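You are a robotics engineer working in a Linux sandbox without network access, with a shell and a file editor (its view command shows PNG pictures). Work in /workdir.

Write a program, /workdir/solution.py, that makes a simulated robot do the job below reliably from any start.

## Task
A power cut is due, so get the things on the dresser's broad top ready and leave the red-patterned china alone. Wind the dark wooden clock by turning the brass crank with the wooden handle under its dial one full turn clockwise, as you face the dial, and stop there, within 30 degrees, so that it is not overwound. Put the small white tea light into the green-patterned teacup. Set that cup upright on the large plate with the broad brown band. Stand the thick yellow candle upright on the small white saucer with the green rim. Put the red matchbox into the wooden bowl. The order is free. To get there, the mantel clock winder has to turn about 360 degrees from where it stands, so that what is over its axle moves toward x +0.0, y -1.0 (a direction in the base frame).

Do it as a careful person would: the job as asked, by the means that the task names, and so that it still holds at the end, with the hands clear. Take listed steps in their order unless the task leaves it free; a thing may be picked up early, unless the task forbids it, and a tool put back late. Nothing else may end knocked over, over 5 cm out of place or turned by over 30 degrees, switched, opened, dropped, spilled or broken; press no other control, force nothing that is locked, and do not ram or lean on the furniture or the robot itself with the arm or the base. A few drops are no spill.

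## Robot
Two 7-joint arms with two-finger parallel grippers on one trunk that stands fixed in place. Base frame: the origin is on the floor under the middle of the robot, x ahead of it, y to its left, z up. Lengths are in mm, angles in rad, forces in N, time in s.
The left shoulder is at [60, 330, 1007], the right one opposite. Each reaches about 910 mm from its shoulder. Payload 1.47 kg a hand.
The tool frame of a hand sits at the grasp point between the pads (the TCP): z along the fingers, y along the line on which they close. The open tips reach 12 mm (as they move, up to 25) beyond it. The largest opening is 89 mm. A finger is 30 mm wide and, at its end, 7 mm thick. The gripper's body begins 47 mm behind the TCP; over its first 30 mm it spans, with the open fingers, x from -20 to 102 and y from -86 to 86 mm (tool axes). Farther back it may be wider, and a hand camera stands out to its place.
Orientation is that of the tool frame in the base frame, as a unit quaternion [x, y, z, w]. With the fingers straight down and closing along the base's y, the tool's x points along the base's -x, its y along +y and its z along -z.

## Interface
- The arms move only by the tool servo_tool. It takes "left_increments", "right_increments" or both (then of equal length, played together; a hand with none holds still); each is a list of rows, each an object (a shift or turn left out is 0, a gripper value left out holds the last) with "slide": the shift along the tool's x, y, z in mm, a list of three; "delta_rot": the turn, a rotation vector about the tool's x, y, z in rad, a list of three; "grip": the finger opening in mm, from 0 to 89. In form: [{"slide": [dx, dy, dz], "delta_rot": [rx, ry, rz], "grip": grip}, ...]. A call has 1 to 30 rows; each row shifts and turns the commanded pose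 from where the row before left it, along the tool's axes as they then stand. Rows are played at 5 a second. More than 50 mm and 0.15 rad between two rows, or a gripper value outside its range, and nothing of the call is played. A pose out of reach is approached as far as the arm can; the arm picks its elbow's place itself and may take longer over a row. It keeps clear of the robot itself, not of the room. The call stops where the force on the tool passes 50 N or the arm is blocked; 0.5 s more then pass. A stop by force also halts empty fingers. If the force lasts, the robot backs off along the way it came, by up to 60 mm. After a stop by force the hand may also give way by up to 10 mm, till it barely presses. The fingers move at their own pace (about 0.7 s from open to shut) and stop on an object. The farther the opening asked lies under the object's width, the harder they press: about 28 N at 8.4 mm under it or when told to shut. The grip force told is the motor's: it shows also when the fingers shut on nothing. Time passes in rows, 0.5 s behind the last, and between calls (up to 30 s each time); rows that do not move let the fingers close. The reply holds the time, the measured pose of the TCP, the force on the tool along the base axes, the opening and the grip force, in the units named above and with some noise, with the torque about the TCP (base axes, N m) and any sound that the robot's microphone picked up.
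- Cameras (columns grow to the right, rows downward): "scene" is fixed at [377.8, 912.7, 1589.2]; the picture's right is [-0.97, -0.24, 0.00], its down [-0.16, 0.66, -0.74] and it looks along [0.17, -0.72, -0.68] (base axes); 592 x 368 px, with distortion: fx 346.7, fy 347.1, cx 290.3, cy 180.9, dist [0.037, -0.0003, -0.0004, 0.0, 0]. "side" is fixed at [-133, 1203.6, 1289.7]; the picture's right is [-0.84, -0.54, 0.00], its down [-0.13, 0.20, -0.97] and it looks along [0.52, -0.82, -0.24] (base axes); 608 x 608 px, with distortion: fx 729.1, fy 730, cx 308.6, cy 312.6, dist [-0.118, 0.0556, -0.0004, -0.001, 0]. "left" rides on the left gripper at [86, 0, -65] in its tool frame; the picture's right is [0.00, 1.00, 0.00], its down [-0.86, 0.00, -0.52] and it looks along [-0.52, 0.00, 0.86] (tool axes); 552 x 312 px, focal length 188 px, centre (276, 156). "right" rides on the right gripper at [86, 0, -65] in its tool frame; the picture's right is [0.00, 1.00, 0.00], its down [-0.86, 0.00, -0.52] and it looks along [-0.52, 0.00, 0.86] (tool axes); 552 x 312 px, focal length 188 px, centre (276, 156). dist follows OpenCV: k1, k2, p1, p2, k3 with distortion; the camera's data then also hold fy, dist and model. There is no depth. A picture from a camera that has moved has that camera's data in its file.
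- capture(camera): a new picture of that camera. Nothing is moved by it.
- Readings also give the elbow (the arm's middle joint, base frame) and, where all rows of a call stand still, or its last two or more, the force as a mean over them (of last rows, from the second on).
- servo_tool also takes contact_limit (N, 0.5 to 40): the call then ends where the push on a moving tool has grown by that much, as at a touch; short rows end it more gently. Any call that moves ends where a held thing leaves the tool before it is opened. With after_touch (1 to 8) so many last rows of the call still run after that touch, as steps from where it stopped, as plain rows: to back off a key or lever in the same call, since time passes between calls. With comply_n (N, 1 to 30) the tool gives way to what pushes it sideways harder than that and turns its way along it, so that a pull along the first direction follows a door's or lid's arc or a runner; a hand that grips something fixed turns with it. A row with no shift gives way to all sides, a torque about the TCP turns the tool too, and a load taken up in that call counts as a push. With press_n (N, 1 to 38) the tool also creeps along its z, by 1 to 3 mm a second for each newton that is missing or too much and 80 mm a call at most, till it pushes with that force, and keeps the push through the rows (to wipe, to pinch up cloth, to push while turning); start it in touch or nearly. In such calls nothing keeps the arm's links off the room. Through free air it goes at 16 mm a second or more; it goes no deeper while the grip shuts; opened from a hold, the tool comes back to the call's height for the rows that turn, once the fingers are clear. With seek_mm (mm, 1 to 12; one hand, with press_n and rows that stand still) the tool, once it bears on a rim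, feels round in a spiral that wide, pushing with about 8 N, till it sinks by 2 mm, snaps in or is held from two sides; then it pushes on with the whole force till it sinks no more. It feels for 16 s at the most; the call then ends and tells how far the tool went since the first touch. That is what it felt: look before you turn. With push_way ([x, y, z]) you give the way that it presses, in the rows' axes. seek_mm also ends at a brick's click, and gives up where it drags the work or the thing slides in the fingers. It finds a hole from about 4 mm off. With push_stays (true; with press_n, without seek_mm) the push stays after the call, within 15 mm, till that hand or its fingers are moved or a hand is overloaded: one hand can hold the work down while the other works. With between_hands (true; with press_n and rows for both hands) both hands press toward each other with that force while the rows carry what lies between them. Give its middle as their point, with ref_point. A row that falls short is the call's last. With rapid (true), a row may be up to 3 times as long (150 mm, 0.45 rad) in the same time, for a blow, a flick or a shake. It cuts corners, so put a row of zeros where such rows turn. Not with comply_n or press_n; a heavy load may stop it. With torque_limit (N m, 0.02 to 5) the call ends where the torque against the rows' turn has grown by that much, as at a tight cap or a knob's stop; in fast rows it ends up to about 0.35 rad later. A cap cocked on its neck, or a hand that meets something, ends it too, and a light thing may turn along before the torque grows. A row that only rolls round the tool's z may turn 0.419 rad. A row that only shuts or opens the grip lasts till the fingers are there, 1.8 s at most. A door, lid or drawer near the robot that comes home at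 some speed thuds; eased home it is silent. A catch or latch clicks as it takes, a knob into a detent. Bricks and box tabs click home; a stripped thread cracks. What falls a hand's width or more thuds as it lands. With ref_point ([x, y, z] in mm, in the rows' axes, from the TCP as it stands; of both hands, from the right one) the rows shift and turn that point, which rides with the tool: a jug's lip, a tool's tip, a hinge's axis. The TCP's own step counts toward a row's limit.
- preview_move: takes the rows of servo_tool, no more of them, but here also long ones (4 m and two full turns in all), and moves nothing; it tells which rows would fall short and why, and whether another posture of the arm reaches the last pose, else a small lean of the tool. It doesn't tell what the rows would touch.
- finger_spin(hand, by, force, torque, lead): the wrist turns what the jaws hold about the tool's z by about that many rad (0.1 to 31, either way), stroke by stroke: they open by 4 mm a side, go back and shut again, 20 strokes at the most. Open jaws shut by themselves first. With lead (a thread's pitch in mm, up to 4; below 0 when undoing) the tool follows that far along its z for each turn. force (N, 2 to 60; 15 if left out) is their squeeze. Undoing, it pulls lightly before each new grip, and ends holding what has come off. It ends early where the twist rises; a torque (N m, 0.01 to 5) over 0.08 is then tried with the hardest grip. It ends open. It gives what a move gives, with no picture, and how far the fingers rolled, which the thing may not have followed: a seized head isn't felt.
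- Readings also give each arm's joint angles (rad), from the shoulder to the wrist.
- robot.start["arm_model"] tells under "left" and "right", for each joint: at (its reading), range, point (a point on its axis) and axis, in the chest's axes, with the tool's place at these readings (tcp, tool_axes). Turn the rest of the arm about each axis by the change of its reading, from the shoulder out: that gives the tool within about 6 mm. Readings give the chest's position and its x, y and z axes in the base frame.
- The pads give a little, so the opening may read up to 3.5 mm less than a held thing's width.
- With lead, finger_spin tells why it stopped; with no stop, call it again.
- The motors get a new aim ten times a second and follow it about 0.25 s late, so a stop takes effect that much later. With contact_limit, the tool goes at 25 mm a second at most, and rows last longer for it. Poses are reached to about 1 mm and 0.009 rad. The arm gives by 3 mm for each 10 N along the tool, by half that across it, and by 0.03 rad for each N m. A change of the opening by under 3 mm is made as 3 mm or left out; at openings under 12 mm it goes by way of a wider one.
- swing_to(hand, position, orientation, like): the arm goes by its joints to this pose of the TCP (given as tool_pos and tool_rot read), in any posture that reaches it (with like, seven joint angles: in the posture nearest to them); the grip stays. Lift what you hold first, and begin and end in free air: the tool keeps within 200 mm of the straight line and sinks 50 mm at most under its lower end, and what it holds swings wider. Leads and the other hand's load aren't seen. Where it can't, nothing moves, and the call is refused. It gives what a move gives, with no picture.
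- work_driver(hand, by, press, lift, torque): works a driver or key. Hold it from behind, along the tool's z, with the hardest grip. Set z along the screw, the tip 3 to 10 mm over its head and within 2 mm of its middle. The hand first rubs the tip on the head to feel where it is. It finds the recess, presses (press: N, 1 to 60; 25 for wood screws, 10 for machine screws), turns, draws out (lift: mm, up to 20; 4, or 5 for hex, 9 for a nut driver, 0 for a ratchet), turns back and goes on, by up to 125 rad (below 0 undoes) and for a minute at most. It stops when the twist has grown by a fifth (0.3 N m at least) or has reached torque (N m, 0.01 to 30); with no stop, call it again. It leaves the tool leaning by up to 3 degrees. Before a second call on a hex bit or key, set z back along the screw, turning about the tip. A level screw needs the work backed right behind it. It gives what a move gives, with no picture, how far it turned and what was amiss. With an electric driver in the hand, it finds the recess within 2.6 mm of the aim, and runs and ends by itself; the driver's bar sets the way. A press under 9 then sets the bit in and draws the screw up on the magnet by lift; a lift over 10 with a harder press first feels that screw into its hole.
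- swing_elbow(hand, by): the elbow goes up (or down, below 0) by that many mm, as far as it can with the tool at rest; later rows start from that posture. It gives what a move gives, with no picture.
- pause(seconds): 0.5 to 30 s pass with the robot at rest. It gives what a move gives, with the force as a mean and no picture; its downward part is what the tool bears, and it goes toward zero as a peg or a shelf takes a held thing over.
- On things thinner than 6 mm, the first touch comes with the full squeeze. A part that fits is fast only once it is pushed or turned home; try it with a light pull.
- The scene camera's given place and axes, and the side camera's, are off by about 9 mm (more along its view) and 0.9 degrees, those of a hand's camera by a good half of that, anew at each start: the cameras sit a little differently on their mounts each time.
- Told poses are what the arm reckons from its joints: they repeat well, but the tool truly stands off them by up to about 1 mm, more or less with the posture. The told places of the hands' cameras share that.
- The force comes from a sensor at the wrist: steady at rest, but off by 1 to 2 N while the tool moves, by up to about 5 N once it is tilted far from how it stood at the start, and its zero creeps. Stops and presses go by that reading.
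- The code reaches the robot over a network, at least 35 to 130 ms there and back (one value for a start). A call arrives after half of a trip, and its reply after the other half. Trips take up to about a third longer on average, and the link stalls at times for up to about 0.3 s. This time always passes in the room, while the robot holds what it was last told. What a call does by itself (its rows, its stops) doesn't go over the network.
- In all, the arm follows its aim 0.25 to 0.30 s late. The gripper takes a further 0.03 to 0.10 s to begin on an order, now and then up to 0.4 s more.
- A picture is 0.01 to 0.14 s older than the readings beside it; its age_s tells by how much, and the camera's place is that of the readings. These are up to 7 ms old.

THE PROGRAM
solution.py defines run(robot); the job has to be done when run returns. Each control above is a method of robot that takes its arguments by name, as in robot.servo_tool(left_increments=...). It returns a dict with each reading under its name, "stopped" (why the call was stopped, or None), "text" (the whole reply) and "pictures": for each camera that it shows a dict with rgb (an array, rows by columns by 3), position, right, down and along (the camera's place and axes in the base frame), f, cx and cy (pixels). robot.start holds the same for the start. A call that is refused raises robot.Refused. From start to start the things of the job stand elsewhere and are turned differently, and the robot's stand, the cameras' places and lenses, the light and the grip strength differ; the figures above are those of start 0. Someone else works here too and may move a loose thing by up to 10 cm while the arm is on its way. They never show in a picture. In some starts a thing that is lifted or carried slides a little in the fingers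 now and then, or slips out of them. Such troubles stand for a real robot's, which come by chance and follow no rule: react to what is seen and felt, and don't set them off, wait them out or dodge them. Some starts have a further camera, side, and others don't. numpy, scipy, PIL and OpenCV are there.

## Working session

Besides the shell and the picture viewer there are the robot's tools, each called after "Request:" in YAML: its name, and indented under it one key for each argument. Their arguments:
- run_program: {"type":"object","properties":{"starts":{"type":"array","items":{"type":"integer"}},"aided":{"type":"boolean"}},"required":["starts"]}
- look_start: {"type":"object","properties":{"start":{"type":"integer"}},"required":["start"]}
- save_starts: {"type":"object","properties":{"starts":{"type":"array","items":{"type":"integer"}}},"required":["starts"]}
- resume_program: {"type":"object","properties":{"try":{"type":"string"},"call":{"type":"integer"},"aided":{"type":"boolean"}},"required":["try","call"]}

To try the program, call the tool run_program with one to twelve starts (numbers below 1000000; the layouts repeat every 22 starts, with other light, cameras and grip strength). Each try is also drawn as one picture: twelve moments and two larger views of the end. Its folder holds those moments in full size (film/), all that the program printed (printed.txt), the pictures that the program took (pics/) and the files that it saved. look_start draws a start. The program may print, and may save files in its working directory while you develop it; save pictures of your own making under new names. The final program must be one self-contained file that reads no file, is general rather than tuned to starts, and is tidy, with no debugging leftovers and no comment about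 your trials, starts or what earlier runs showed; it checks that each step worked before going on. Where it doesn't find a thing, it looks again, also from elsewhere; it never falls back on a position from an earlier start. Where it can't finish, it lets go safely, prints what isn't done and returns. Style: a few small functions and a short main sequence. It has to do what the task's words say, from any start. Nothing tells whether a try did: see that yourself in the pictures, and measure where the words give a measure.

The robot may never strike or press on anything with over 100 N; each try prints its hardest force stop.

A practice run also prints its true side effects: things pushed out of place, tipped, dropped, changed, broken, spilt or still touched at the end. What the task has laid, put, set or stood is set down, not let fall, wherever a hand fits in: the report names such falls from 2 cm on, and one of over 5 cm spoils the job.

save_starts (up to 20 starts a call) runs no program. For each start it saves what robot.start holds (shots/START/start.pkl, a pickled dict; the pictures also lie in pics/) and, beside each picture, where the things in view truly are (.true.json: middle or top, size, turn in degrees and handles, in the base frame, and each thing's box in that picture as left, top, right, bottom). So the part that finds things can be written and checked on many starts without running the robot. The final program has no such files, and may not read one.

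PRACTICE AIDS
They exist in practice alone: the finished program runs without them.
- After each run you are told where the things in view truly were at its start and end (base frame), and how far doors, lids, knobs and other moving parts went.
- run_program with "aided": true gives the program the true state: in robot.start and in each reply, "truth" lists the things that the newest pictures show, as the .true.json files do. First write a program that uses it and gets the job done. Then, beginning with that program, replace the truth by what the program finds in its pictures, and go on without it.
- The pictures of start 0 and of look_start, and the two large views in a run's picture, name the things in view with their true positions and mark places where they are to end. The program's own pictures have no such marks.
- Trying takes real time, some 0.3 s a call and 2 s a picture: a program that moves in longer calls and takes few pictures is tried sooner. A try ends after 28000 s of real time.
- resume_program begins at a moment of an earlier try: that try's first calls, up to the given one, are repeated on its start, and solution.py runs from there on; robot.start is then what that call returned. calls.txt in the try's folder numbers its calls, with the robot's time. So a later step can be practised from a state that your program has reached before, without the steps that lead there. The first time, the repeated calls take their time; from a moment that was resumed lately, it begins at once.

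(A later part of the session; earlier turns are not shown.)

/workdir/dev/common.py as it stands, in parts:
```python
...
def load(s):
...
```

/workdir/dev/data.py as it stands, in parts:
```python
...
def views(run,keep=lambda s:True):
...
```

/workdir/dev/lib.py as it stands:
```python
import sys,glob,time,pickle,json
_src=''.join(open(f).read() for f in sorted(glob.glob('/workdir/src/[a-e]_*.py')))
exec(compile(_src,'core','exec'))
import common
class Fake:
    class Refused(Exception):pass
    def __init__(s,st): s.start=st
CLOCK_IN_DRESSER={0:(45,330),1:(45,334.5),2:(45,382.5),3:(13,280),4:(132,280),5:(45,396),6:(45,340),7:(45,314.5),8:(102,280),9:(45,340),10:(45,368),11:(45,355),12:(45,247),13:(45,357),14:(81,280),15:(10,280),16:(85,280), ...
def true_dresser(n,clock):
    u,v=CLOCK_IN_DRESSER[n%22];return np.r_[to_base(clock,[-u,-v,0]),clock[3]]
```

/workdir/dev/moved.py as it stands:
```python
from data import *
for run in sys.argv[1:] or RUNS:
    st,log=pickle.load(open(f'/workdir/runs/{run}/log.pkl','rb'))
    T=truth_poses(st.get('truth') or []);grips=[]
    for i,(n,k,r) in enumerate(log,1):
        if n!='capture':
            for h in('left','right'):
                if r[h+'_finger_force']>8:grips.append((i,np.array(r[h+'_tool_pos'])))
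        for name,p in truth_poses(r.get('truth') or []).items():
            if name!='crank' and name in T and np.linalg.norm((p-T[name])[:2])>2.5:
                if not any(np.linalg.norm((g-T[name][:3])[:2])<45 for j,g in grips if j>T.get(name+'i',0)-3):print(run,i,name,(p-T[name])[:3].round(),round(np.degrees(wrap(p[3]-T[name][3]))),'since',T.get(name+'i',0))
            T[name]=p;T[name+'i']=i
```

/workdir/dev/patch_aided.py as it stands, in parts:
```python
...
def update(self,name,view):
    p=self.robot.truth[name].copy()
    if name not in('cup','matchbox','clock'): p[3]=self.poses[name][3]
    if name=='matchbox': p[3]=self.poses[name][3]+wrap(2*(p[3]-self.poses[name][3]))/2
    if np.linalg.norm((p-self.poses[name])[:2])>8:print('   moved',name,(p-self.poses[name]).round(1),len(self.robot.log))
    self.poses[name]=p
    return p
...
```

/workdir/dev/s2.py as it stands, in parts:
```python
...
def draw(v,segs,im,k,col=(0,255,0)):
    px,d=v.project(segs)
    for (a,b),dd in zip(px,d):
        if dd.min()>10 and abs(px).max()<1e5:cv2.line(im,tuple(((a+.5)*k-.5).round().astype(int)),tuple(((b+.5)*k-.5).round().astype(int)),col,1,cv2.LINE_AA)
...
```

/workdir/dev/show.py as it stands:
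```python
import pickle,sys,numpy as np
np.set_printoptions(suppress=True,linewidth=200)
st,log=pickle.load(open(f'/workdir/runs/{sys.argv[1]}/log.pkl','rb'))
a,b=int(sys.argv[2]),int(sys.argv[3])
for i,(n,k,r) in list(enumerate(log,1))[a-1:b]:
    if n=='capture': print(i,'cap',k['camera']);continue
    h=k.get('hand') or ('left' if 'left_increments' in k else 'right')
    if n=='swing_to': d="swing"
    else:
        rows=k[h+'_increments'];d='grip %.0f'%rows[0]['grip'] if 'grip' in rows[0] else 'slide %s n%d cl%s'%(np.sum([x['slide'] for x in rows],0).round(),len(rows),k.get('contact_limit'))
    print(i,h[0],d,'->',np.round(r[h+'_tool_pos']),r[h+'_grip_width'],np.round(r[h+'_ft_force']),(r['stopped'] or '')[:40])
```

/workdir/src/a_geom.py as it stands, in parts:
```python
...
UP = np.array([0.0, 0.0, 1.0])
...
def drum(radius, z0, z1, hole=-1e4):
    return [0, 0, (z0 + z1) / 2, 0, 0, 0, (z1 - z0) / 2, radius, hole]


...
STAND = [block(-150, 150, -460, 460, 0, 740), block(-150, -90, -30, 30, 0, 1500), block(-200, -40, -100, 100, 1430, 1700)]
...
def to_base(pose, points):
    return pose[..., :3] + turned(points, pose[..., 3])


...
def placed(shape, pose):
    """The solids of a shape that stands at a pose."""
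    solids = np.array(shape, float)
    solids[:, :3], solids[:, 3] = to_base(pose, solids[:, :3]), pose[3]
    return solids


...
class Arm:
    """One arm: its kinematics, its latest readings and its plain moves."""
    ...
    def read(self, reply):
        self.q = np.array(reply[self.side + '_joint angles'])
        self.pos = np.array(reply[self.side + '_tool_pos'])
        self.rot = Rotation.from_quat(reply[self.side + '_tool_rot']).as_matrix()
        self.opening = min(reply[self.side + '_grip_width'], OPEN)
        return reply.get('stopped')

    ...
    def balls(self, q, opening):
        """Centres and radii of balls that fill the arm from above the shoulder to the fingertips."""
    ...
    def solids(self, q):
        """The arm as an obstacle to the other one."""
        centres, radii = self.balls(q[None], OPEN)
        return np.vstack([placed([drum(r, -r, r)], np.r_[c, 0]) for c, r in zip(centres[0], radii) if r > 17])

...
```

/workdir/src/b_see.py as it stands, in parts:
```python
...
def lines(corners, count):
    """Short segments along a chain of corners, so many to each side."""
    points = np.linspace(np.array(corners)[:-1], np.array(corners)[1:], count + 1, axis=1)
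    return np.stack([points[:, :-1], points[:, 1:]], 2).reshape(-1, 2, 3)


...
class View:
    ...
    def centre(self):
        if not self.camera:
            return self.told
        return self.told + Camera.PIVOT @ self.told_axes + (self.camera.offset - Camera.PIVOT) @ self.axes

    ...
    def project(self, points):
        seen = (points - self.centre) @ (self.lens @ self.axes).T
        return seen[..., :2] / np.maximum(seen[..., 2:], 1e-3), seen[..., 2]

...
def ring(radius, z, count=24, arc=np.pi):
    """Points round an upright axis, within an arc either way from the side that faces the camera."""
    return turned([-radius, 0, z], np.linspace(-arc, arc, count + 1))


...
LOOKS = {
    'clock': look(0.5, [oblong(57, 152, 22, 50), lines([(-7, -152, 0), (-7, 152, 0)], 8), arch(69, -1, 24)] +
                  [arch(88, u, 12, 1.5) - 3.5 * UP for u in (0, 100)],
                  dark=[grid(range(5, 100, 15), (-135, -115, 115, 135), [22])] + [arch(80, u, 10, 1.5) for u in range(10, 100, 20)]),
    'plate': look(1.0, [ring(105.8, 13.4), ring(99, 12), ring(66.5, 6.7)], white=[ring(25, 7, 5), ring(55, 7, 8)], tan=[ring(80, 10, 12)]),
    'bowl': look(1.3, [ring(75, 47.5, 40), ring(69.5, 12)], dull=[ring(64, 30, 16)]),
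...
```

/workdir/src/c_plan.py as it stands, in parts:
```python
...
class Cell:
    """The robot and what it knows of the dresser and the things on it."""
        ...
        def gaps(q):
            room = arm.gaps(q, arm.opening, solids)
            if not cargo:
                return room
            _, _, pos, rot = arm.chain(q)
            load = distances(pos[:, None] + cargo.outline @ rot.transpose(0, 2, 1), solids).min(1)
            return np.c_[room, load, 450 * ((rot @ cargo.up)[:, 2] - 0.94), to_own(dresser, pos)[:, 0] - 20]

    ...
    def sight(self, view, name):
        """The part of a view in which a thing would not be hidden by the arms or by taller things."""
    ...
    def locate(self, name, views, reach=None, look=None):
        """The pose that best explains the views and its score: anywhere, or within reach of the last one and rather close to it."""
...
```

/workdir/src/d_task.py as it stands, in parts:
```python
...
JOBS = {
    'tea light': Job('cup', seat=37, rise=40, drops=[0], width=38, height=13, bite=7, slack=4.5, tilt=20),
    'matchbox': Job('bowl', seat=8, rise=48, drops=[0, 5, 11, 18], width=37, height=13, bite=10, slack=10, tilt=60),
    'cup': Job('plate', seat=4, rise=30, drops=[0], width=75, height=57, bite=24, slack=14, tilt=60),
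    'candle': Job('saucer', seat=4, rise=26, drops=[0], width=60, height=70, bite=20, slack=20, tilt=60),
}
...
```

```bash
cd /workdir/dev; head -5 ../runs/013_start39/printed.txt; python show.py 013_start39 70 80 | cut -c1-130; echo; python show.py 013_start39 126 138| cut -c1-130; echo;python show.py 013_start39 162 176| cut -c1-130; echo; python show.py 013_start39 264 290 | cut -c1-130; python moved.py 013_start39 013_start34 013_start40
```

```text
   find 11 matchbox 4 25 False err [2.0, -3.0, 0.0] score 0.65
   find 11 matchbox 4 None False err [1.0, -2.0, 0.0] score 0.66
   plan 24 tea light right 0 38.0 1.4 
   plan 42 matchbox right 35 37 2.1 
matchbox: the bowl is not where it was
70 cap right
71 r slide [-1.  1. 35.] n7 cl4 -> [ 427. -449.  989.] 88.4 [-0. -0. -0.] 
72 cap right
73 r slide [-0.  0. 35.] n7 cl4 -> [ 427. -449.  955.] 88.4 [-0. -0. -0.] 
74 r grip 63 -> [ 427. -449.  955.] 76.4 [-0. -0.  0.] 
75 r slide [  0.   0. -24.] n4 clNone -> [ 426. -449.  979.] 76.4 [-0. -0. -2.] 
76 r swing -> [ 426. -457.  982.] 76.4 [ 0.  0. -2.] 
77 r swing -> [ 365. -620.  985.] 76.4 [-0. -0. -1.] 
78 cap right
79 r swing -> [ 355. -639. 1113.] 76.4 [ 1. -1. -1.] 
80 cap right

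126 l swing -> [ 221.  497. 1267.] 88.8 [0. 0. 0.] 
127 l swing -> [ 175.  530. 1237.] 88.8 [ 0.  0. -0.] 
128 r swing -> [ 357. -496. 1140.] 88.8 [-1. -0.  1.] 
129 r swing -> [ 467. -321. 1020.] 88.8 [ 0. -0.  0.] 
130 cap right
131 r slide [ 0.  1. 35.] n7 cl4 -> [ 468. -323.  986.] 88.8 [-1. -0.  1.] 
132 cap right
133 r slide [-1. -2. 35.] n7 cl4 -> [ 467. -322.  950.] 88.8 [-0. -0.  1.] 
134 r grip 63 -> [ 467. -322.  951.] 73.6 [-0. -0.  1.] 
135 r slide [  0.   0. -24.] n4 clNone -> [ 466. -321.  974.] 73.6 [-0. -0. -1.] 
136 r swing -> [ 472. -325.  981.] 73.6 [-0. -0. -1.] 
137 r swing -> [ 365. -618.  984.] 73.2 [-0. -0. -1.] 
138 cap right

162 cap right
163 r swing -> [ 447. -410.  980.] 72.8 [-1. -0. -1.] 
164 r swing -> [ 473. -357.  976.] 72.8 [-0. -0. -1.] 
165 r swing -> [ 466. -320.  974.] 72.8 [-1.  0. -1.] 
166 r slide [-0.  0.  0.] n1 clNone -> [ 465. -320.  974.] 72.8 [-0. -0. -1.] 
167 r slide [-0. -0. 34.] n12 cl3 -> [ 465. -321.  966.] 72.8 [-0. -0.  0.] stopped in row 5 (right hand): the force
168 r slide [ 0. -1. -8.] n1 clNone -> [ 465. -319.  974.] 72.8 [-0.  0. -1.] 
169 r swing -> [ 501. -285.  974.] 72.8 [-1. -0. -1.] 
170 r slide [ 0. -0.  0.] n1 clNone -> [ 501. -285.  974.] 72.8 [-0. -0. -1.] 
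171 r slide [-0. -0. 34.] n12 cl3 -> [ 501. -285.  967.] 72.8 [-0.  0.  0.] stopped in row 5 (right hand): the force
172 r slide [-0. -0. -7.] n1 clNone -> [ 501. -285.  973.] 72.8 [-1.  0. -1.] 
173 r swing -> [ 536. -321.  975.] 72.8 [-1.  0. -1.] 
174 r slide [-0. -0.  1.] n1 clNone -> [ 536. -320.  973.] 72.8 [-0.  0. -1.] 
175 r slide [ 1.  0. 33.] n11 cl3 -> [ 537. -320.  967.] 72.8 [-1.  0.  1.] stopped in row 5 (right hand): the force
176 r slide [-0.  1. -7.] n1 clNone -> [ 536. -320.  974.] 72.8 [-0. -0. -1.] 

264 cap right
265 r slide [ 0. -0. 35.] n7 cl4 -> [ 191. -538. 1006.] 86.0 [-0.  0.  0.] 
266 cap right
267 r slide [-0. -0. 35.] n7 cl4 -> [ 191. -538.  971.] 86.0 [-1. -0.  0.] 
268 r grip 48 -> [ 191. -538.  971.] 59.6 [-0. -0.  1.] 
269 r slide [  0.  -0. -24.] n4 clNone -> [ 191. -538.  995.] 59.6 [-1.  1.  1.] 
270 r swing -> [ 429. -446. 1004.] 59.6 [-2. -1.  4.] 
271 cap right
272 r swing -> [ 442. -441. 1004.] 59.6 [-3. -1.  6.] 
273 cap right
274 r slide [-1.  1.  3.] n1 clNone -> [ 442. -441. 1004.] 59.6 [-3.  1.  9.] 
275 r slide [-1.  1. 39.] n13 cl3 -> [ 444. -440. 1004.] 59.6 [0. 1. 1.] stopped in row 3 (right hand): the force
276 r slide [-2.  2.  3.] n1 clNone -> [ 441. -442. 1003.] 59.6 [-0.  2.  5.] 
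277 r swing -> [ 441. -442. 1003.] 59.6 [0. 1. 4.] 
278 cap right
279 r slide [-0.  1.  3.] n1 clNone -> [ 441. -442. 1003.] 59.6 [-1.  1.  9.] 
280 r slide [-0.  1. 38.] n13 cl3 -> [ 441. -442. 1004.] 59.6 [-2.  0.  2.] stopped in row 2 (right hand): the force
281 r slide [0. 0. 3.] n1 clNone -> [ 441. -443. 1004.] 59.6 [-3.  2.  6.] 
282 r swing -> [ 372. -484. 1003.] 59.6 [-2. -1.  0.] 
283 r swing -> [ 215. -568. 1002.] 59.6 [-0.  0. -2.] 
284 r swing -> [ 183. -601. 1000.] 59.6 [2. 3. 9.] 
285 r slide [-1.  2.  5.] n1 clNone -> [ 181. -602. 1000.] 59.6 [ 4.  3. 16.] 
286 r slide [-2.  1. 39.] n14 cl3 -> [ 182. -604. 1000.] 59.6 [-2.  0.  0.] stopped in row 2 (right hand): the force
287 r slide [-3. -0.  5.] n1 clNone -> [ 181. -602. 1000.] 59.6 [-1. -1.  6.] 
288 r swing -> [ 217. -565.  996.] 59.6 [-2.  0.  2.] 
289 r slide [1. 0. 1.] n1 clNone -> [ 217. -565.  996.] 59.6 [-2.  1.  3.] 
290 r slide [ 1.  0. 35.] n12 cl3 -> [ 217. -565.  996.] 59.6 [-1.  0. -1.] stopped in row 2 (right hand): the force
013_start39 270 tea light [ 3. -1.  0.] -3 since 269
013_start39 270 cup [ 3. -1.  0.] -3 since 269
013_start39 270 plate [ 4. -1.  0.] -4 since 269
013_start39 298 saucer [45. -2.  0.] -6 since 297
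013_start39 306 saucer [ -3. -13.   0.] -8 since 305
013_start39 322 saucer [-28. -19.   0.] -13 since 321
013_start34 29 tea light [ 26. -56.   0.] 3 since 28
013_start34 31 tea light [  9. -19.   0.] 0 since 30
013_start40 85 candle [ 72. -32.   0.] 9 since 84
```

View /workdir/runs/013_start39/film.png

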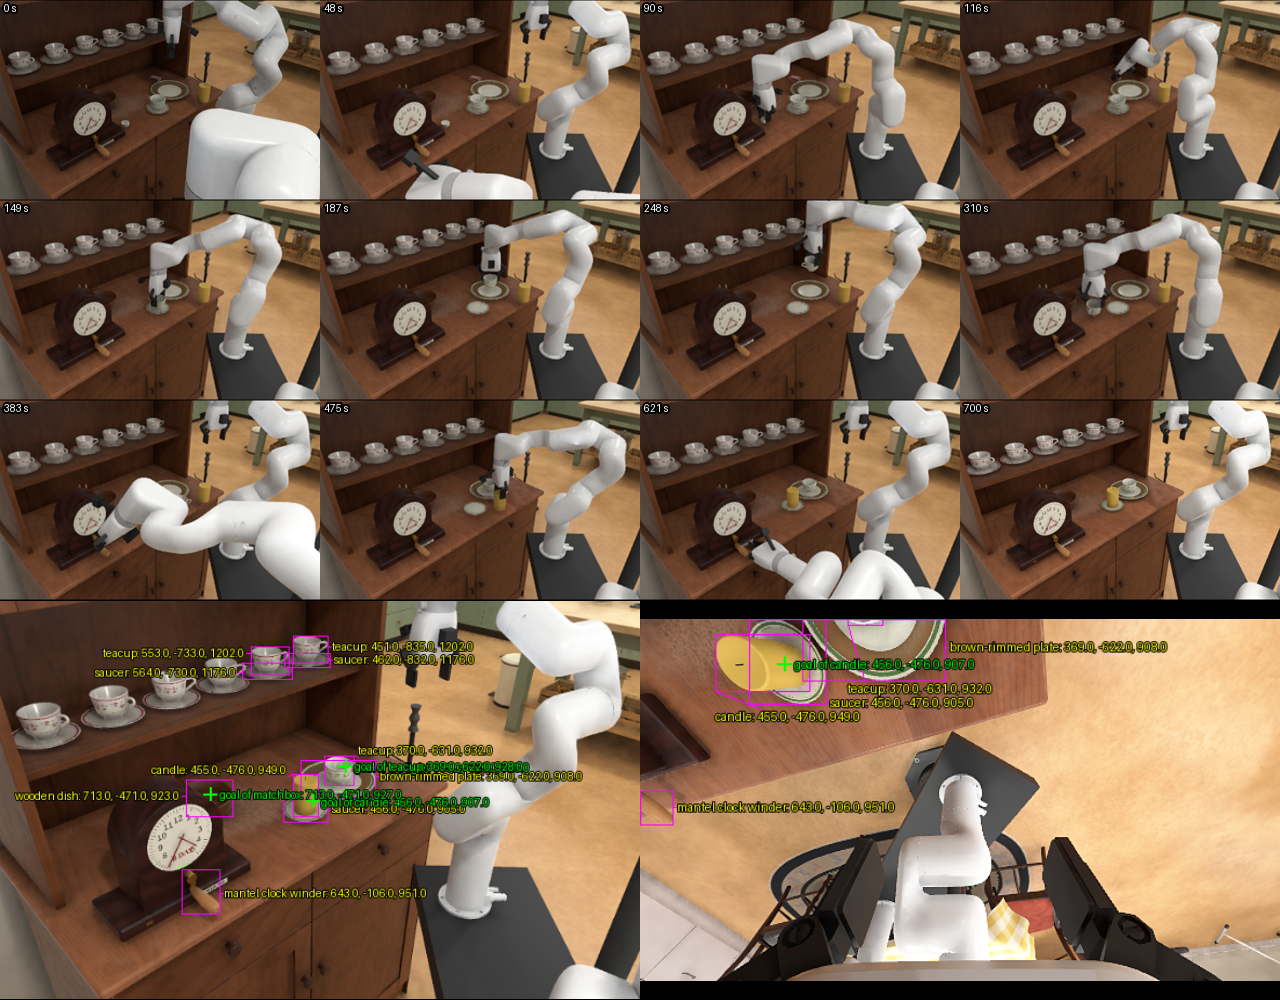

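```bash
cd /workdir/dev; cat > inhand.py <<'E'
from data import *
run=sys.argv[1];st,log=pickle.load(open(f'/workdir/runs/{run}/log.pkl','rb'));out=[]
for i in map(int,sys.argv[2:]):
    n,k,r=log[i-1];h=k['camera'];p=r['pictures'][h];out.append((255*(p['rgb']/255)**.7).astype(np.uint8))
    pos=next(np.array(x[2][h+'_tool_pos']) for x in log[:i][::-1] if h+'_tool_pos' in x[2])
    for t in r['truth']:
        if t['name'] in('candle','teacup','matchbox','tea light') and np.linalg.norm(t['centre']-pos)<90:print(i,t['name'],(t['centre']-pos).round(),t['foot_top_z'],{a:b for a,b in t.items() if a in('tilt','size','lean')})
while len(out)%3:out.append(out[0]*0)
cv2.imwrite('/tmp/a.png',np.vstack([np.hstack(out[i:i+3]) for i in range(0,len(out),3)])[...,::-1])
E
python inhand.py 013_start39 78 138 162 266 271 278; python - <<'E'
import pickle,numpy as np
st,log=pickle.load(open('/workdir/runs/013_start39/log.pkl','rb'))
for i in (268,269,270,272):
    r=log[i-1][2];print(i,r['t'],r['right_ft_force'],r['right_ft_torque'],r['right_finger_force'],r['right_grip_width'])
print(log[269][2]['text'][:900])
E
```

```text
78 tea light [  1.  -2. -37.] [938.0, 957.0] {'size': [38.0, 38.0, 15.0], 'tilt': 5}
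78 teacup [ -1. -12. -23.] [934.0, 990.0] {'size': [100.0, 74.0, 57.0], 'tilt': 0}
138 tea light [ -5.  -1. -39.] [934.0, 955.0] {'size': [38.0, 38.0, 15.0], 'tilt': 7}
138 teacup [ -3. -12. -25.] [926.0, 992.0] {'size': [100.0, 74.0, 57.0], 'tilt': 7}
162 tea light [ -6.  -2. -50.] [923.0, 945.0] {'size': [38.0, 38.0, 15.0], 'tilt': 9}
162 teacup [ -4. -13. -36.] [914.0, 982.0] {'size': [100.0, 74.0, 57.0], 'tilt': 9}
266 candle [  1.   1. -61.] [900.0, 989.0] {'size': [60.0, 60.0, 89.0], 'tilt': 0}
271 candle [ -9.   2. -51.] [902.0, 1005.0] {'size': [60.0, 60.0, 89.0], 'tilt': 13}
278 candle [ -6.   6. -50.] [902.0, 1005.0] {'size': [60.0, 60.0, 89.0], 'tilt': 12}
268 444.0 [-0.4, -0.2, 1.0] [0.0, -0.12, 0.0] 27.9 59.6
269 445.4 [-0.6, 0.6, 0.8] [-0.07, -0.08, 0.01] 11.7 59.6
270 447.0 [-2.4, -1.3, 4.5] [-0.09, 0.02, -0.01] 27.6 59.6
272 448.0 [-3.3, -0.9, 5.6] [-0.18, 0.06, -0.02] 28.2 59.6
t: 447.0
left_tool_pos: [174.9, 529.6, 1237.1]
left_tool_rot: [0.866, 0.501, 0.0, -0.001]
left_ft_force: [-0.3, 0.2, -0.3]
left_ft_torque: [0.0, -0.03, -0.01]
left_grip_width: 88.8
left_finger_force: 0.0
left_joint angles: [-1.018, -0.623, -0.014, 1.782, -0.01, 1.984, 0.016]
left_elbow: [-8.0, 221.1, 1276.1]
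right_tool_pos: [429.0, -446.1, 1003.7]
right_tool_rot: [0.996, -0.085, 0.0, 0.003]
right_ft_force: [-2.4, -1.3, 4.5]
right_ft_torque: [-0.09, 0.02, -0.01]
right_grip_width: 59.6
right_finger_force: 27.6
right_joint angles: [-0.321, -0.302, 0.016, 2.244, 0.0, 1.199, -0.134]
right_elbow: [25.1, -317.1, 1302.1]
chest position: [-0.1, 0.2, 1006.9]
chest axes: [[1.0, 0.0002, 0.0], [-0.0002, 1.0, -0.0001], [0.0, 0.0001, 1.0]]
```

View /tmp/a.png

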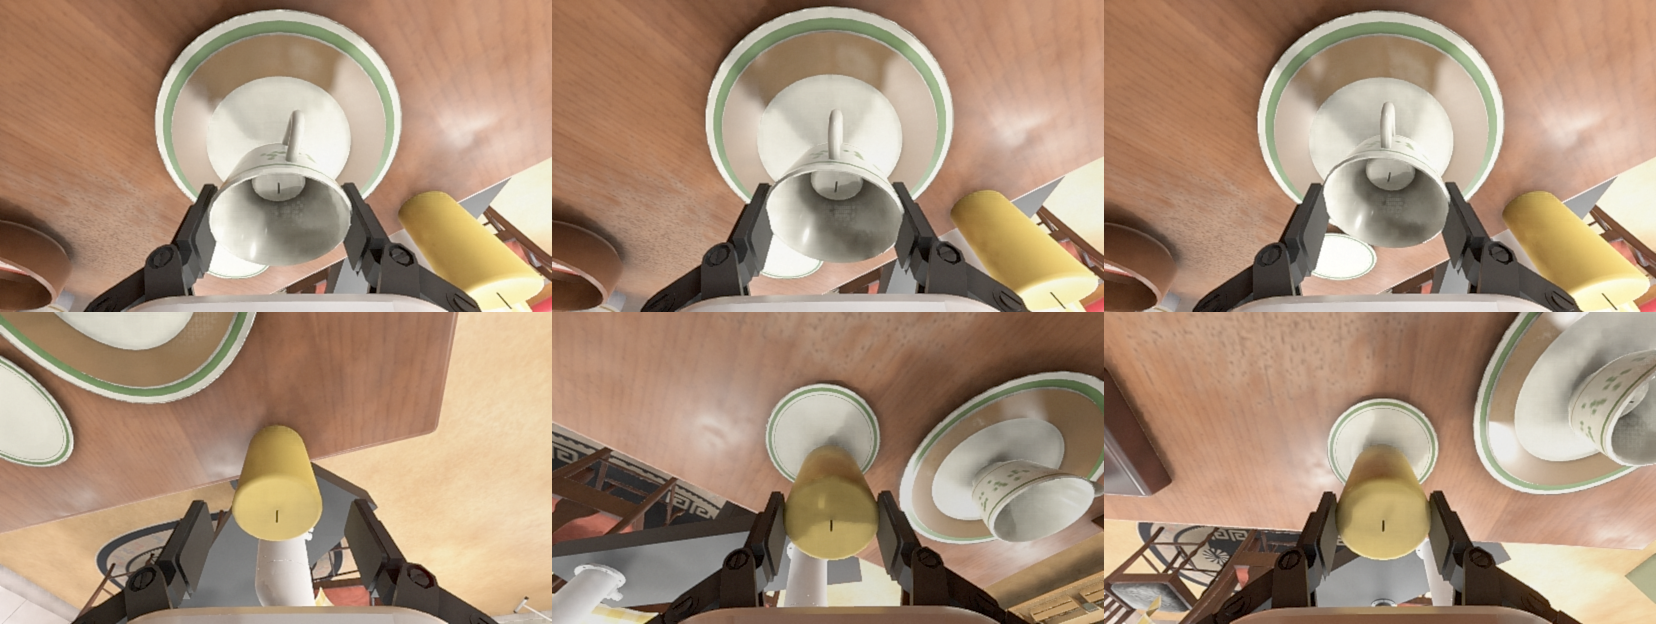

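```bash
cd /workdir/dev; cat > carry.py <<'E'
from data import *
N={'candle':'candle','teacup':'cup','matchbox':'matchbox','tea light':'tea light'}
tot=0
for f in sorted(glob.glob('/workdir/runs/*/log.pkl')):
    run=f.split('/')[-2]
    if sys.argv[1:] and not any(run.startswith(a) for a in sys.argv[1:]):continue
    st,log=pickle.load(open(f,'rb'));T={};cur=None
    for i,(n,k,r) in enumerate(log,1):
        tr={N[t['name']]:t for t in r.get('truth') or [] if t['name'] in N and t['centre'][2]<1150};T.update(tr)
        if n!='capture':
            for h in('left','right'):
                inc=k.get(h+'_increments')
                if inc and 'grip' in inc[0]:
                    if cur and cur['h']==h:
                        tot+=1
                        if cur['bad']:print(run,cur['n'],cur['i'],'T',round(r['t']-cur['t']),' '.join(cur['ev'][:14]))
                        cur=None
                    if r[h+'_finger_force']>15 and r[h+'_grip_width']>30:
                        w=r[h+'_grip_width'];p=np.array(r[h+'_tool_pos']);nm=min(T,key=lambda a:np.linalg.norm(T[a]['centre']-p)+(40 if a!='matchbox' and abs(JOBS[a].width-w)>6 else 0))
                        cur=dict(h=h,n=nm,i=i,t=r['t'],off=T[nm]['centre'][2]-p[2],ev=[],bad=0,F=r[h+'_finger_force'],last=0)
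            if cur:
                h=cur['h'];cur['p']=np.array(r[h+'_tool_pos']);cur['now']=r['t']
                if r[h+'_finger_force']<.8*cur['F'] or 'left the' in (r['stopped'] or ''):cur['ev'].append('[%.1fs F%.0f w%.0f]'%(r['t']-cur['t'],r[h+'_finger_force'],r[h+'_grip_width']));cur['bad']=1
        if cur and cur['n'] in tr and n=='capture':
            d=tr[cur['n']]['centre'][2]-cur['p'][2]-cur['off'];cur['ev'].append('%.0fs:%.0f/%d°'%(cur['now']-cur['t'],d,tr[cur['n']].get('tilt',0)));cur['bad']|=abs(d)>4 or tr[cur['n']].get('tilt',0)>5
print(tot)
E
python carry.py
```

```text
010_start14 matchbox 103 T 32 26s:-6/1° 30s:-6/1°
011_start14 matchbox 179 T 39 34s:-5/4°
011_start14 candle 259 T 7 3s:-9/1°
012_start28 tea light 53 T 8 [4.0s F0 w26] [5.6s F0 w26] [7.1s F0 w26]
012_start28 cup 188 T 8 [3.8s F0 w63] [5.3s F0 w63] [6.7s F0 w63]
012_start31 candle 88 T 10 4s:-7/1°
012_start32 matchbox 46 T 24 18s:-6/1°
013_start28 matchbox 46 T 11 5s:-4/2°
013_start39 cup 134 T 111 5s:-3/7° 7s:-7/9° 13s:-8/9° 19s:-9/9° 23s:-7/9° 24s:-13/10° 30s:-13/9° 36s:-14/10° 39s:-13/9°
013_start39 candle 268 T 82 [1.4s F12 w60] 3s:-24/13° 4s:-24/13° 8s:-24/12°
013_start39 candle 372 T 8 3s:-7/1° 4s:-7/1°
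134
```

```bash
cd /workdir/dev; cat > sw.py <<'E'
from data import *
for f in sorted(glob.glob('/workdir/runs/01[123]*/log.pkl')) if not sys.argv[1:] else [f for a in sys.argv[1:] for f in sorted(glob.glob(f'/workdir/runs/{a}*/log.pkl'))]:
    run=f.split('/')[-2];st,log=pickle.load(open(f,'rb'));q={h:np.array(st[h+'_joint angles']) for h in('left','right')};t=0
    for i,(n,k,r) in enumerate(log,1):
        if n=='swing_to':
            h=k['hand'];now=np.array(r[h+'_joint angles']);e=now-k['like']
            if abs(e[[1,3,4,5,6]]).max()>.2:print(run,i,h,'%.1fs'%(r['t']-t),'\n from',q[h].round(2),'\n like',np.round(k['like'],2),'\n got ',now.round(2))
        if n!='capture':
            t=r['t']
            for h in q:q[h]=np.array(r[h+'_joint angles'])
print([j for j in st['arm_model']['left']['range']])
E
python sw.py; python s9.py "013,38,26,tea light" "013,38,182,tea light" 013,39,78,plate
```

```text
011_start14 235 right 1.2s 
 from [ 0.65  0.56 -0.43  1.73 -0.35 -0.05  0.61] 
 like [ 0.59  0.27 -0.33  2.1  -0.17 -0.18  0.25] 
 got  [ 0.6   0.27 -0.38  2.08 -0.44 -0.17  0.5 ]
011_start25 116 right 1.7s 
 from [-0.09  0.04  0.57  2.39  0.23 -0.32 -0.24] 
 like [ 0.28  0.25  0.66  2.59  0.23 -1.09 -0.23] 
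 got  [-0.12  0.43  1.13  2.57  0.31 -1.14 -0.49]
011_start26 53 right 1.3s 
 from [ 0.53 -0.3  -0.3   2.53 -0.37 -0.05  0.29] 
 like [ 0.44 -0.3  -0.08  2.67  0.11 -0.19 -0.13] 
 got  [ 0.38 -0.29 -0.07  2.67 -0.13 -0.19  0.08]
013_start37 118 right 2.6s 
 from [ 0.77  0.18 -0.28  1.78 -0.09  0.16  0.21] 
 like [ 1.4   0.45 -0.42  1.78 -0.09 -0.45  0.26] 
 got  [ 1.7   0.59 -0.95  1.72 -0.54 -0.51  0.92]
013_start38 12 left 17.4s 
 from [ 0.77 -0.29  0.    2.08 -0.69  0.64  0.92] 
 like [ 0.22 -0.92 -0.05  2.06 -0.37  1.16  0.39] 
 got  [-1.24 -0.56  0.41  1.42 -2.48 -1.4   2.74]
013_start39 212 right 4.6s 
 from [-0.44 -0.62 -0.02  2.59 -0.01  1.17  2.51] 
 like [-0.67 -1.12 -0.04  2.4  -0.05  1.16  0.01] 
 got  [-1.6  -0.67  0.25  1.93 -2.57 -1.3   2.5 ]
[[-3.05433, 3.05433], [-2.02458, 2.05949], [-3.05433, 3.05433], [-0.05236, 3.15905], [-3.05433, 3.05433], [-1.65806, 3.10669], [-3.05433, 3.05433]]
013_start38 26 tea light [1.31] 1.35
013_start38 182 tea light [1.64] 1.69
013_start39 78 plate [0.88] 0.96
```

View /tmp/a.png

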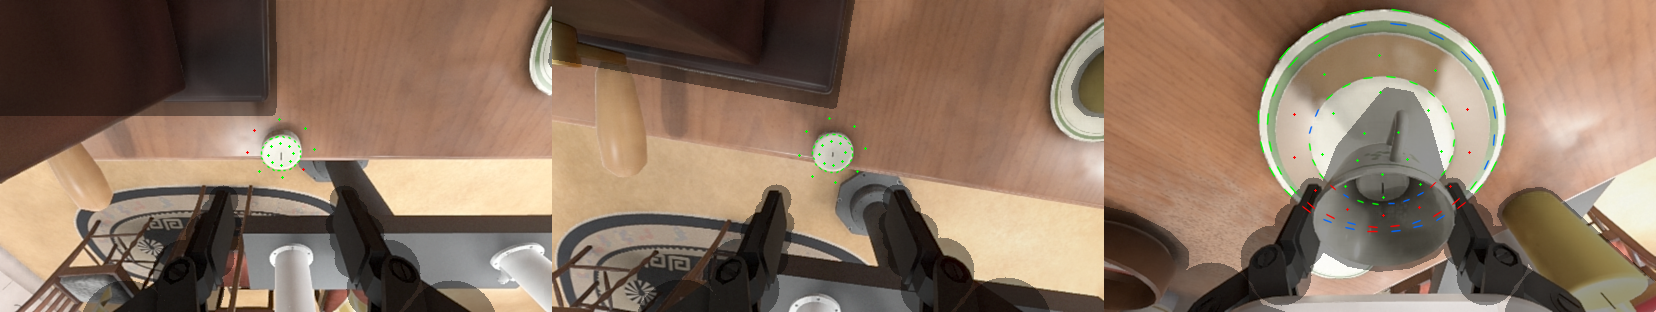

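```bash
cd /workdir/dev; python show.py 013_start38 8 16; python show.py 013_start37 114 124; python - <<'E'
import pickle
st,log=pickle.load(open('/workdir/runs/013_start38/log.pkl','rb'));print(log[11][1]);print(log[11][2]['text'][:400])
E
grep -n "swing" ../runs/013_start38/calls.txt | head -3; ls ../runs/013_start38/film
```

```text
8 l swing -> [ 540.  252. 1229.] 88.8 [0. 0. 0.] 
9 cap left
10 l swing -> [ 487.   -6. 1188.] 88.8 [1. 0. 0.] 
11 cap left
12 l swing -> [ 379.  354. 1340.] 88.8 [0. 1. 0.] 
13 l swing -> [ 468.  315. 1507.] 88.8 [1. 1. 1.] 
14 l swing -> [ 439.  454. 1610.] 88.8 [0. 0. 1.] 
15 l swing -> [ 434.  600. 1450.] 88.8 [0. 1. 1.] 
16 l swing -> [ 457.  487. 1227.] 88.8 [1. 0. 0.] 
114 r grip 14 -> [ 175. -529. 1237.] 13.5 [-0.  0.  0.] 
115 r swing -> [ 425. -557. 1217.] 13.5 [ 0.  0. -0.] 
116 r swing -> [ 651. -352. 1194.] 13.5 [ 0.  0. -0.] 
117 r swing -> [ 674.    6. 1170.] 13.5 [0. 0. 0.] 
118 r swing -> [ 414.  327. 1145.] 13.5 [-0. -0.  0.] 
119 r swing -> [380. 313. 973.] 13.5 [-0.  0.  0.] 
120 r slide [-1. -0. 76.] n14 cl4 -> [417. 378. 958.] 13.5 [-0.  0. -0.] 
121 r slide [ 17. -41.  70.] n20 cl10 -> [417. 461. 962.] 13.5 [ 0.  0. -1.] stopped in row 20 (right hand): the forc
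122 r slide [-8.  2. -3.] n3 clNone -> [418. 456. 954.] 13.5 [ 0.  0. -0.] 
123 r slide [  0.  -0. -75.] n7 clNone -> [380. 391. 966.] 13.5 [-0.  0.  0.] 
124 r swing -> [363. 348. 968.] 13.5 [-0.  0.  0.] 
{'hand': 'left', 'position': [379.1213872963933, 353.68933095634964, 1340.0832979543893], 'like': [0.2162909562593747, -0.9152260366953227, -0.045847197798301056, 2.0610493787095043, -0.37277401801980653, 1.1556974879515585, 0.3924933424496048], 'orientation': [0.8951111950256252, 0.09979414458494541, 0.43195000061931976, -0.04728926105709337]}
t: 38.6
left_tool_pos: [378.8, 353.8, 1340.1]
left_tool_rot: [0.895, 0.099, 0.433, -0.048]
left_ft_force: [0.1, 0.7, 0.1]
left_ft_torque: [-0.05, -0.01, -0.09]
left_grip_width: 88.8
left_finger_force: 0.0
left_joint angles: [-1.239, -0.559, 0.408, 1.421, -2.482, -1.401, 2.744]
left_elbow: [43.0, 215.1, 1280.8]
right_tool_pos: [175.3, -529.3, 1236.8]
right_tool_rot: [0.866, -0.5, -0.001, 0.002]
rig
1:1 6.1 s swing_to
2:2 8.0 s swing_to
3:3 9.8 s swing_to
00_0s.png
01_18s.png
02_57s.png
03_77s.png
04_96s.png
05_124s.png
06_148s.png
07_185s.png
08_218s.png
09_259s.png
10_327s.png
11_361s.png
```

```bash
cd /workdir/dev; cat > sw2.py <<'E'
from data import *
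R=[]
for f in sorted(glob.glob('/workdir/runs/*/log.pkl')):
    run=f.split('/')[-2];st,log=pickle.load(open(f,'rb'));rob=Fake(st);A={h:Arm(rob,h) for h in('left','right')};t=0
    for i,(n,k,r) in enumerate(log,1):
        if n=='swing_to' and 'like' in k:
            h=k['hand'];a=A[h];o=A['left' if h=='right' else 'right'];now=np.array(r[h+'_joint angles']);like=np.array(k['like'])
            c0,rad=a.balls(like[None],60);c1,_=a.balls(now[None],60);dev=np.linalg.norm(c0-c1,axis=2).max()
            cols=[placed([drum(70,0,900),drum(100,900,1070)],np.r_[e.shoulder[:2],0,0]) for e in(a,o)]
            g=[a.gaps(like[None],60,np.array(x)).min() for x in(STAND,cols[0],cols[1],o.solids(o.q))]
            R.append((run,i,h,like,dev,r['t']-t,g,abs(like-a.q).max(),c0[0,1]))
        if n!='capture':
            t=r['t']
            for a in A.values():a.read(r)
print(len(R),np.percentile([x[4] for x in R],[50,90,99,99.7]).round())
for x in sorted(R,key=lambda x:x[3][1])[:22]:print(x[0],x[1],x[2][0],x[3].round(2),round(x[4]),round(x[5],1),np.round(x[6]),x[8].round())
print()
for x in sorted(R,key=lambda x:-x[4])[:12]:print(x[0],x[1],x[2][0],x[3].round(2),round(x[4]),round(x[5],1),np.round(x[6]))
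print()
for x in sorted(R,key=lambda x:-(x[5]-2.2*x[7]))[:8]:print(x[0],x[1],x[2][0],x[3].round(2),round(x[4]),round(x[5],1),round(x[7],2),np.round(x[6]))
E
python sw2.py
```

```text
Traceback (most recent call last):
  File "/workdir/dev/sw2.py", line 13, in <module>
    t=r['t']
      ~^^^^^
KeyError: 't'
```

```bash
cd /workdir/dev; sed -i "s/        if n!='capture':/        if 'left_tool_pos' in r and n!='capture':/" sw2.py; python sw2.py
```

```text
2639 [ 2.  5. 10. 93.]
013_start39 216 r [-0.71 -1.27  0.    2.68 -0.06  1.03  0.09] 3 1.5 [ 37.  21. 343. 222.] [-139. -157. 1145.]
013_start39 112 r [-0.71 -1.26  0.    2.68 -0.06  1.03  0.09] 4 1.1 [ 38.  21. 344. 224.] [-140. -158. 1145.]
010_start19 12 r [-1.94 -1.26 -0.    2.37  0.05  1.34 -0.08] 6 2.1 [146.  20. 243. 168.] [ 154.  -84. 1146.]
010_start19 11 r [-1.52 -1.18 -0.03  2.24 -0.17  1.42  0.18] 9 1.2 [ 54.  16. 234. 125.] [  46.  -79. 1167.]
013_start39 215 r [-0.94 -1.12  0.06  2.49 -0.69  0.45  0.69] 2 1.5 [ 15.  13. 311. 182.] [ -80. -134. 1182.]
013_start39 212 r [-0.67 -1.12 -0.04  2.4  -0.05  1.16  0.01] 224 4.6 [ 62.  13. 370. 240.] [-129. -182. 1182.]
010_start19 10 r [-1.72 -1.1   0.05  2.14  0.04  1.41  0.02] 149 2.0 [109.  13. 256. 153.] [  98.  -95. 1186.]
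010_start19 14 r [-1.68 -1.09 -0.02  2.12  0.04  1.42 -0.09] 10 3.8 [ 97.  13. 257. 149.] [  85.  -95. 1189.]
013_start39 111 r [-0.58 -1.08 -0.01  2.41 -0.05  1.12  0.07] 3 1.4 [ 81.  13. 392. 262.] [-136. -201. 1190.]
013_start39 214 r [-1.16 -0.97  0.13  2.3  -1.31 -0.13  1.3 ] 10 1.5 [ 35.  12. 307. 174.] [ -19. -133. 1216.]
013_start39 219 r [-1.1  -0.92 -0.13  2.6   0.6   1.45 -1.6 ] 6 4.3 [ 44.  13. 332. 194.] [ -37. -153. 1226.]
013_start38 12 l [ 0.22 -0.92 -0.05  2.06 -0.37  1.16  0.39] 245 17.4 [176.  13. 541. 387.] [-135.  375. 1227.]
013_start39 114 r [-1.13 -0.9  -0.08  2.59  0.64  1.38 -1.53] 5 3.5 [ 49.  13. 334. 196.] [ -29. -154. 1230.]
013_start37 46 r [-0.21 -0.89 -0.01  1.97 -0.01  2.06  0.03] 1 1.3 [144.  14. 475. 344.] [-131. -290. 1232.]
013_start39 263 r [-1.01 -0.82 -0.    2.49 -0.    1.47  0.04] 7 1.5 [ 68.  16. 362. 221.] [ -36. -178. 1245.]
010_start17 85 r [-1.   -0.82 -0.    2.49 -0.    1.47  0.04] 6 1.5 [ 68.  17. 363. 221.] [ -36. -179. 1245.]
013_start39 213 r [-1.38 -0.82  0.19  2.12 -1.94 -0.72  1.9 ] 2 1.5 [ 85.  17. 330. 195.] [  36. -152. 1244.]
010_start19 9 r [-1.03 -0.82  0.07  2.04 -0.31  1.55  0.76] 3 1.9 [ 67.  17. 359. 217.] [ -29. -176. 1246.]
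013_start35 76 r [-0.81 -0.79 -0.    2.48 -0.    1.45  0.06] 3 1.5 [ 89.  18. 394. 249.] [ -58. -206. 1250.]
010_start13 79 r [-0.81 -0.78 -0.    2.47 -0.    1.45  0.06] 3 1.5 [ 90.  19. 395. 251.] [ -57. -207. 1251.]
010_start13 87 r [-0.44 -0.78 -0.08  2.61 -0.06  1.32 -0.23] 3 1.7 [141.  19. 444. 310.] [ -94. -261. 1252.]
013_start37 45 r [-0.61 -0.76 -0.01  1.88 -0.01  2.02  0.02] 4 2.7 [ 96.  20. 423. 281.] [ -74. -237. 1256.]

005_start0 2 l [-1.   0.   0.5  2.   0.5  1.  -0.6] 361 5.8 [232.  67. 503. 237.]
004_start0 1 l [-1.   0.   0.5  2.   0.5  1.  -0.6] 327 5.4 [232.  67. 503. 237.]
007_start0 2 l [-0.3  0.   0.5  2.   0.   1.   0. ] 283 3.6 [207.  67. 503. 383.]
006_start0 3 l [-1.   0.   0.5  2.   0.5  1.  -0.6] 269 3.7 [232.  67. 503. 544.]
013_start38 12 l [ 0.22 -0.92 -0.05  2.06 -0.37  1.16  0.39] 245 17.4 [176.  13. 541. 387.]
013_start39 212 r [-0.67 -1.12 -0.04  2.4  -0.05  1.16  0.01] 224 4.6 [ 62.  13. 370. 240.]
006_start0 65 r [0.5 0.  0.  2.  0.  1.5 0.6] 210 4.3 [193.  67. 416. 287.]
010_start19 10 r [-1.72 -1.1   0.05  2.14  0.04  1.41  0.02] 149 2.0 [109.  13. 256. 153.]
010_start20 108 l [ 0.77  0.41 -0.28  2.51 -0.3  -1.2   0.18] 88 2.2 [199.  50. 367. 308.]
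010_start9 108 r [ 1.44  0.36 -0.72  2.3   0.15 -0.81  0.16] 62 1.7 [153.  54. 280. 236.]
010_start18 114 l [ 0.79  0.42 -0.19  2.46  0.18 -1.13  0.03] 60 1.8 [206.  49. 345. 299.]
013_start37 118 r [ 1.4   0.45 -0.42  1.78 -0.09 -0.45  0.26] 58 2.6 [151.  46. 143. 135.]

013_start39 12 l [ 1.11 -0.52 -0.88  2.45  0.05 -0.01 -0.38] 1 18.2 0.72 [304.  40. 531. 464.]
013_start38 12 l [ 0.22 -0.92 -0.05  2.06 -0.37  1.16  0.39] 245 17.4 0.62 [176.  13. 541. 387.]
013_start40 11 l [ 1.03 -0.08  0.19  1.55  0.37  0.83 -0.46] 2 14.9 0.56 [ 96.  66. 222.  57.]
013_start28 11 l [-0.15 -0.33  0.05  1.98 -0.08  0.6   0.12] 1 14.0 0.42 [171.  56. 494. 362.]
011_start26 16 r [ 0.51 -0.53 -0.01  2.09  0.1   0.88 -0.17] 2 14.1 0.62 [191.  39. 448. 333.]
013_start34 14 r [-0.45 -0.54  0.    1.91 -0.07  1.43  0.1 ] 2 14.0 0.6 [144.  38. 459. 326.]
013_start35 12 l [ 0.97 -0.01  0.15  1.93 -0.04  0.09  0.16] 2 13.7 0.51 [132.  67. 199. 124.]
012_start32 11 l [ 0.94  0.12  0.13  1.16  0.15  0.97 -0.2 ] 3 13.4 0.39 [136.  65. 323. 149.]
```

```bash
cd /workdir/dev; cat > vase.py <<'E'
from s9 import *
out=[];VV={}
for run in RUNS:
    if run<'011':continue
    S=[s for s in views(run,lambda s:s['own'] and 0<s['i']<30)][:4]
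    if 'vase' not in S[0]['T']:continue
    f=f'/workdir/runs/{run}/tilt.pkl'
    for s in S:
        if os.path.exists(f):s['v'].camera.tilt=pickle.load(open(f,'rb'))[s['cam']]
    T=S[0]['T'];c=Cell.__new__(Cell);c.poses={k:p for k,p in T.items() if k!='crank'};c.poses['dresser']=true_dresser(int(run[9:]),T['clock']);VV[run]=(c,[s['v'] for s in S],T['vase'])
    if run[-2:] in('35','33','26'):
      for s in S:
        v=s['v'];k=4;im=cv2.resize((255*(v.rgb/255)**.7*(.7+.3*c.sight(v,'vase')[...,None])).astype(np.uint8),None,fx=k,fy=k,interpolation=cv2.INTER_CUBIC);p=T['vase'].copy();p[3]=np.arctan2(*(p[:2]-v.centre[:2])[::-1])
        draw(v,to_base(p,np.vstack([LOOKS['vase'].segments,lines(ring(28,0,8,1.5),1)])),im,k);px=v.project(p[:3]+70*UP)[0]*k
        out.append(cv2.getRectSubPix(im,(330,330),(float(px[0]),float(px[1]))))
cv2.imwrite('/tmp/a.png',np.vstack([np.hstack(out[i:i+4]) for i in range(0,len(out),4)])[...,::-1])
def ev(lk):
    R=[]
    for run,(c,V,T) in VV.items():
        p,sc=c.locate('vase',V,None,lk);R.append('%d/%.2f'%(np.linalg.norm((p-T)[:2]),sc))
    print(' '.join(R))
ev(None)
if len(sys.argv)>1:exec(open(sys.argv[1]).read())
E
python vase.py
```

```text
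10/1.65 4/1.52 2/1.57 5/1.62 4/1.53 3/1.62 7/1.63 1/1.51 0/1.66 6/1.67 2/1.55 4/1.35 2/1.39 25/1.56 1/1.53 6/1.66 3/1.64 2/1.65
```

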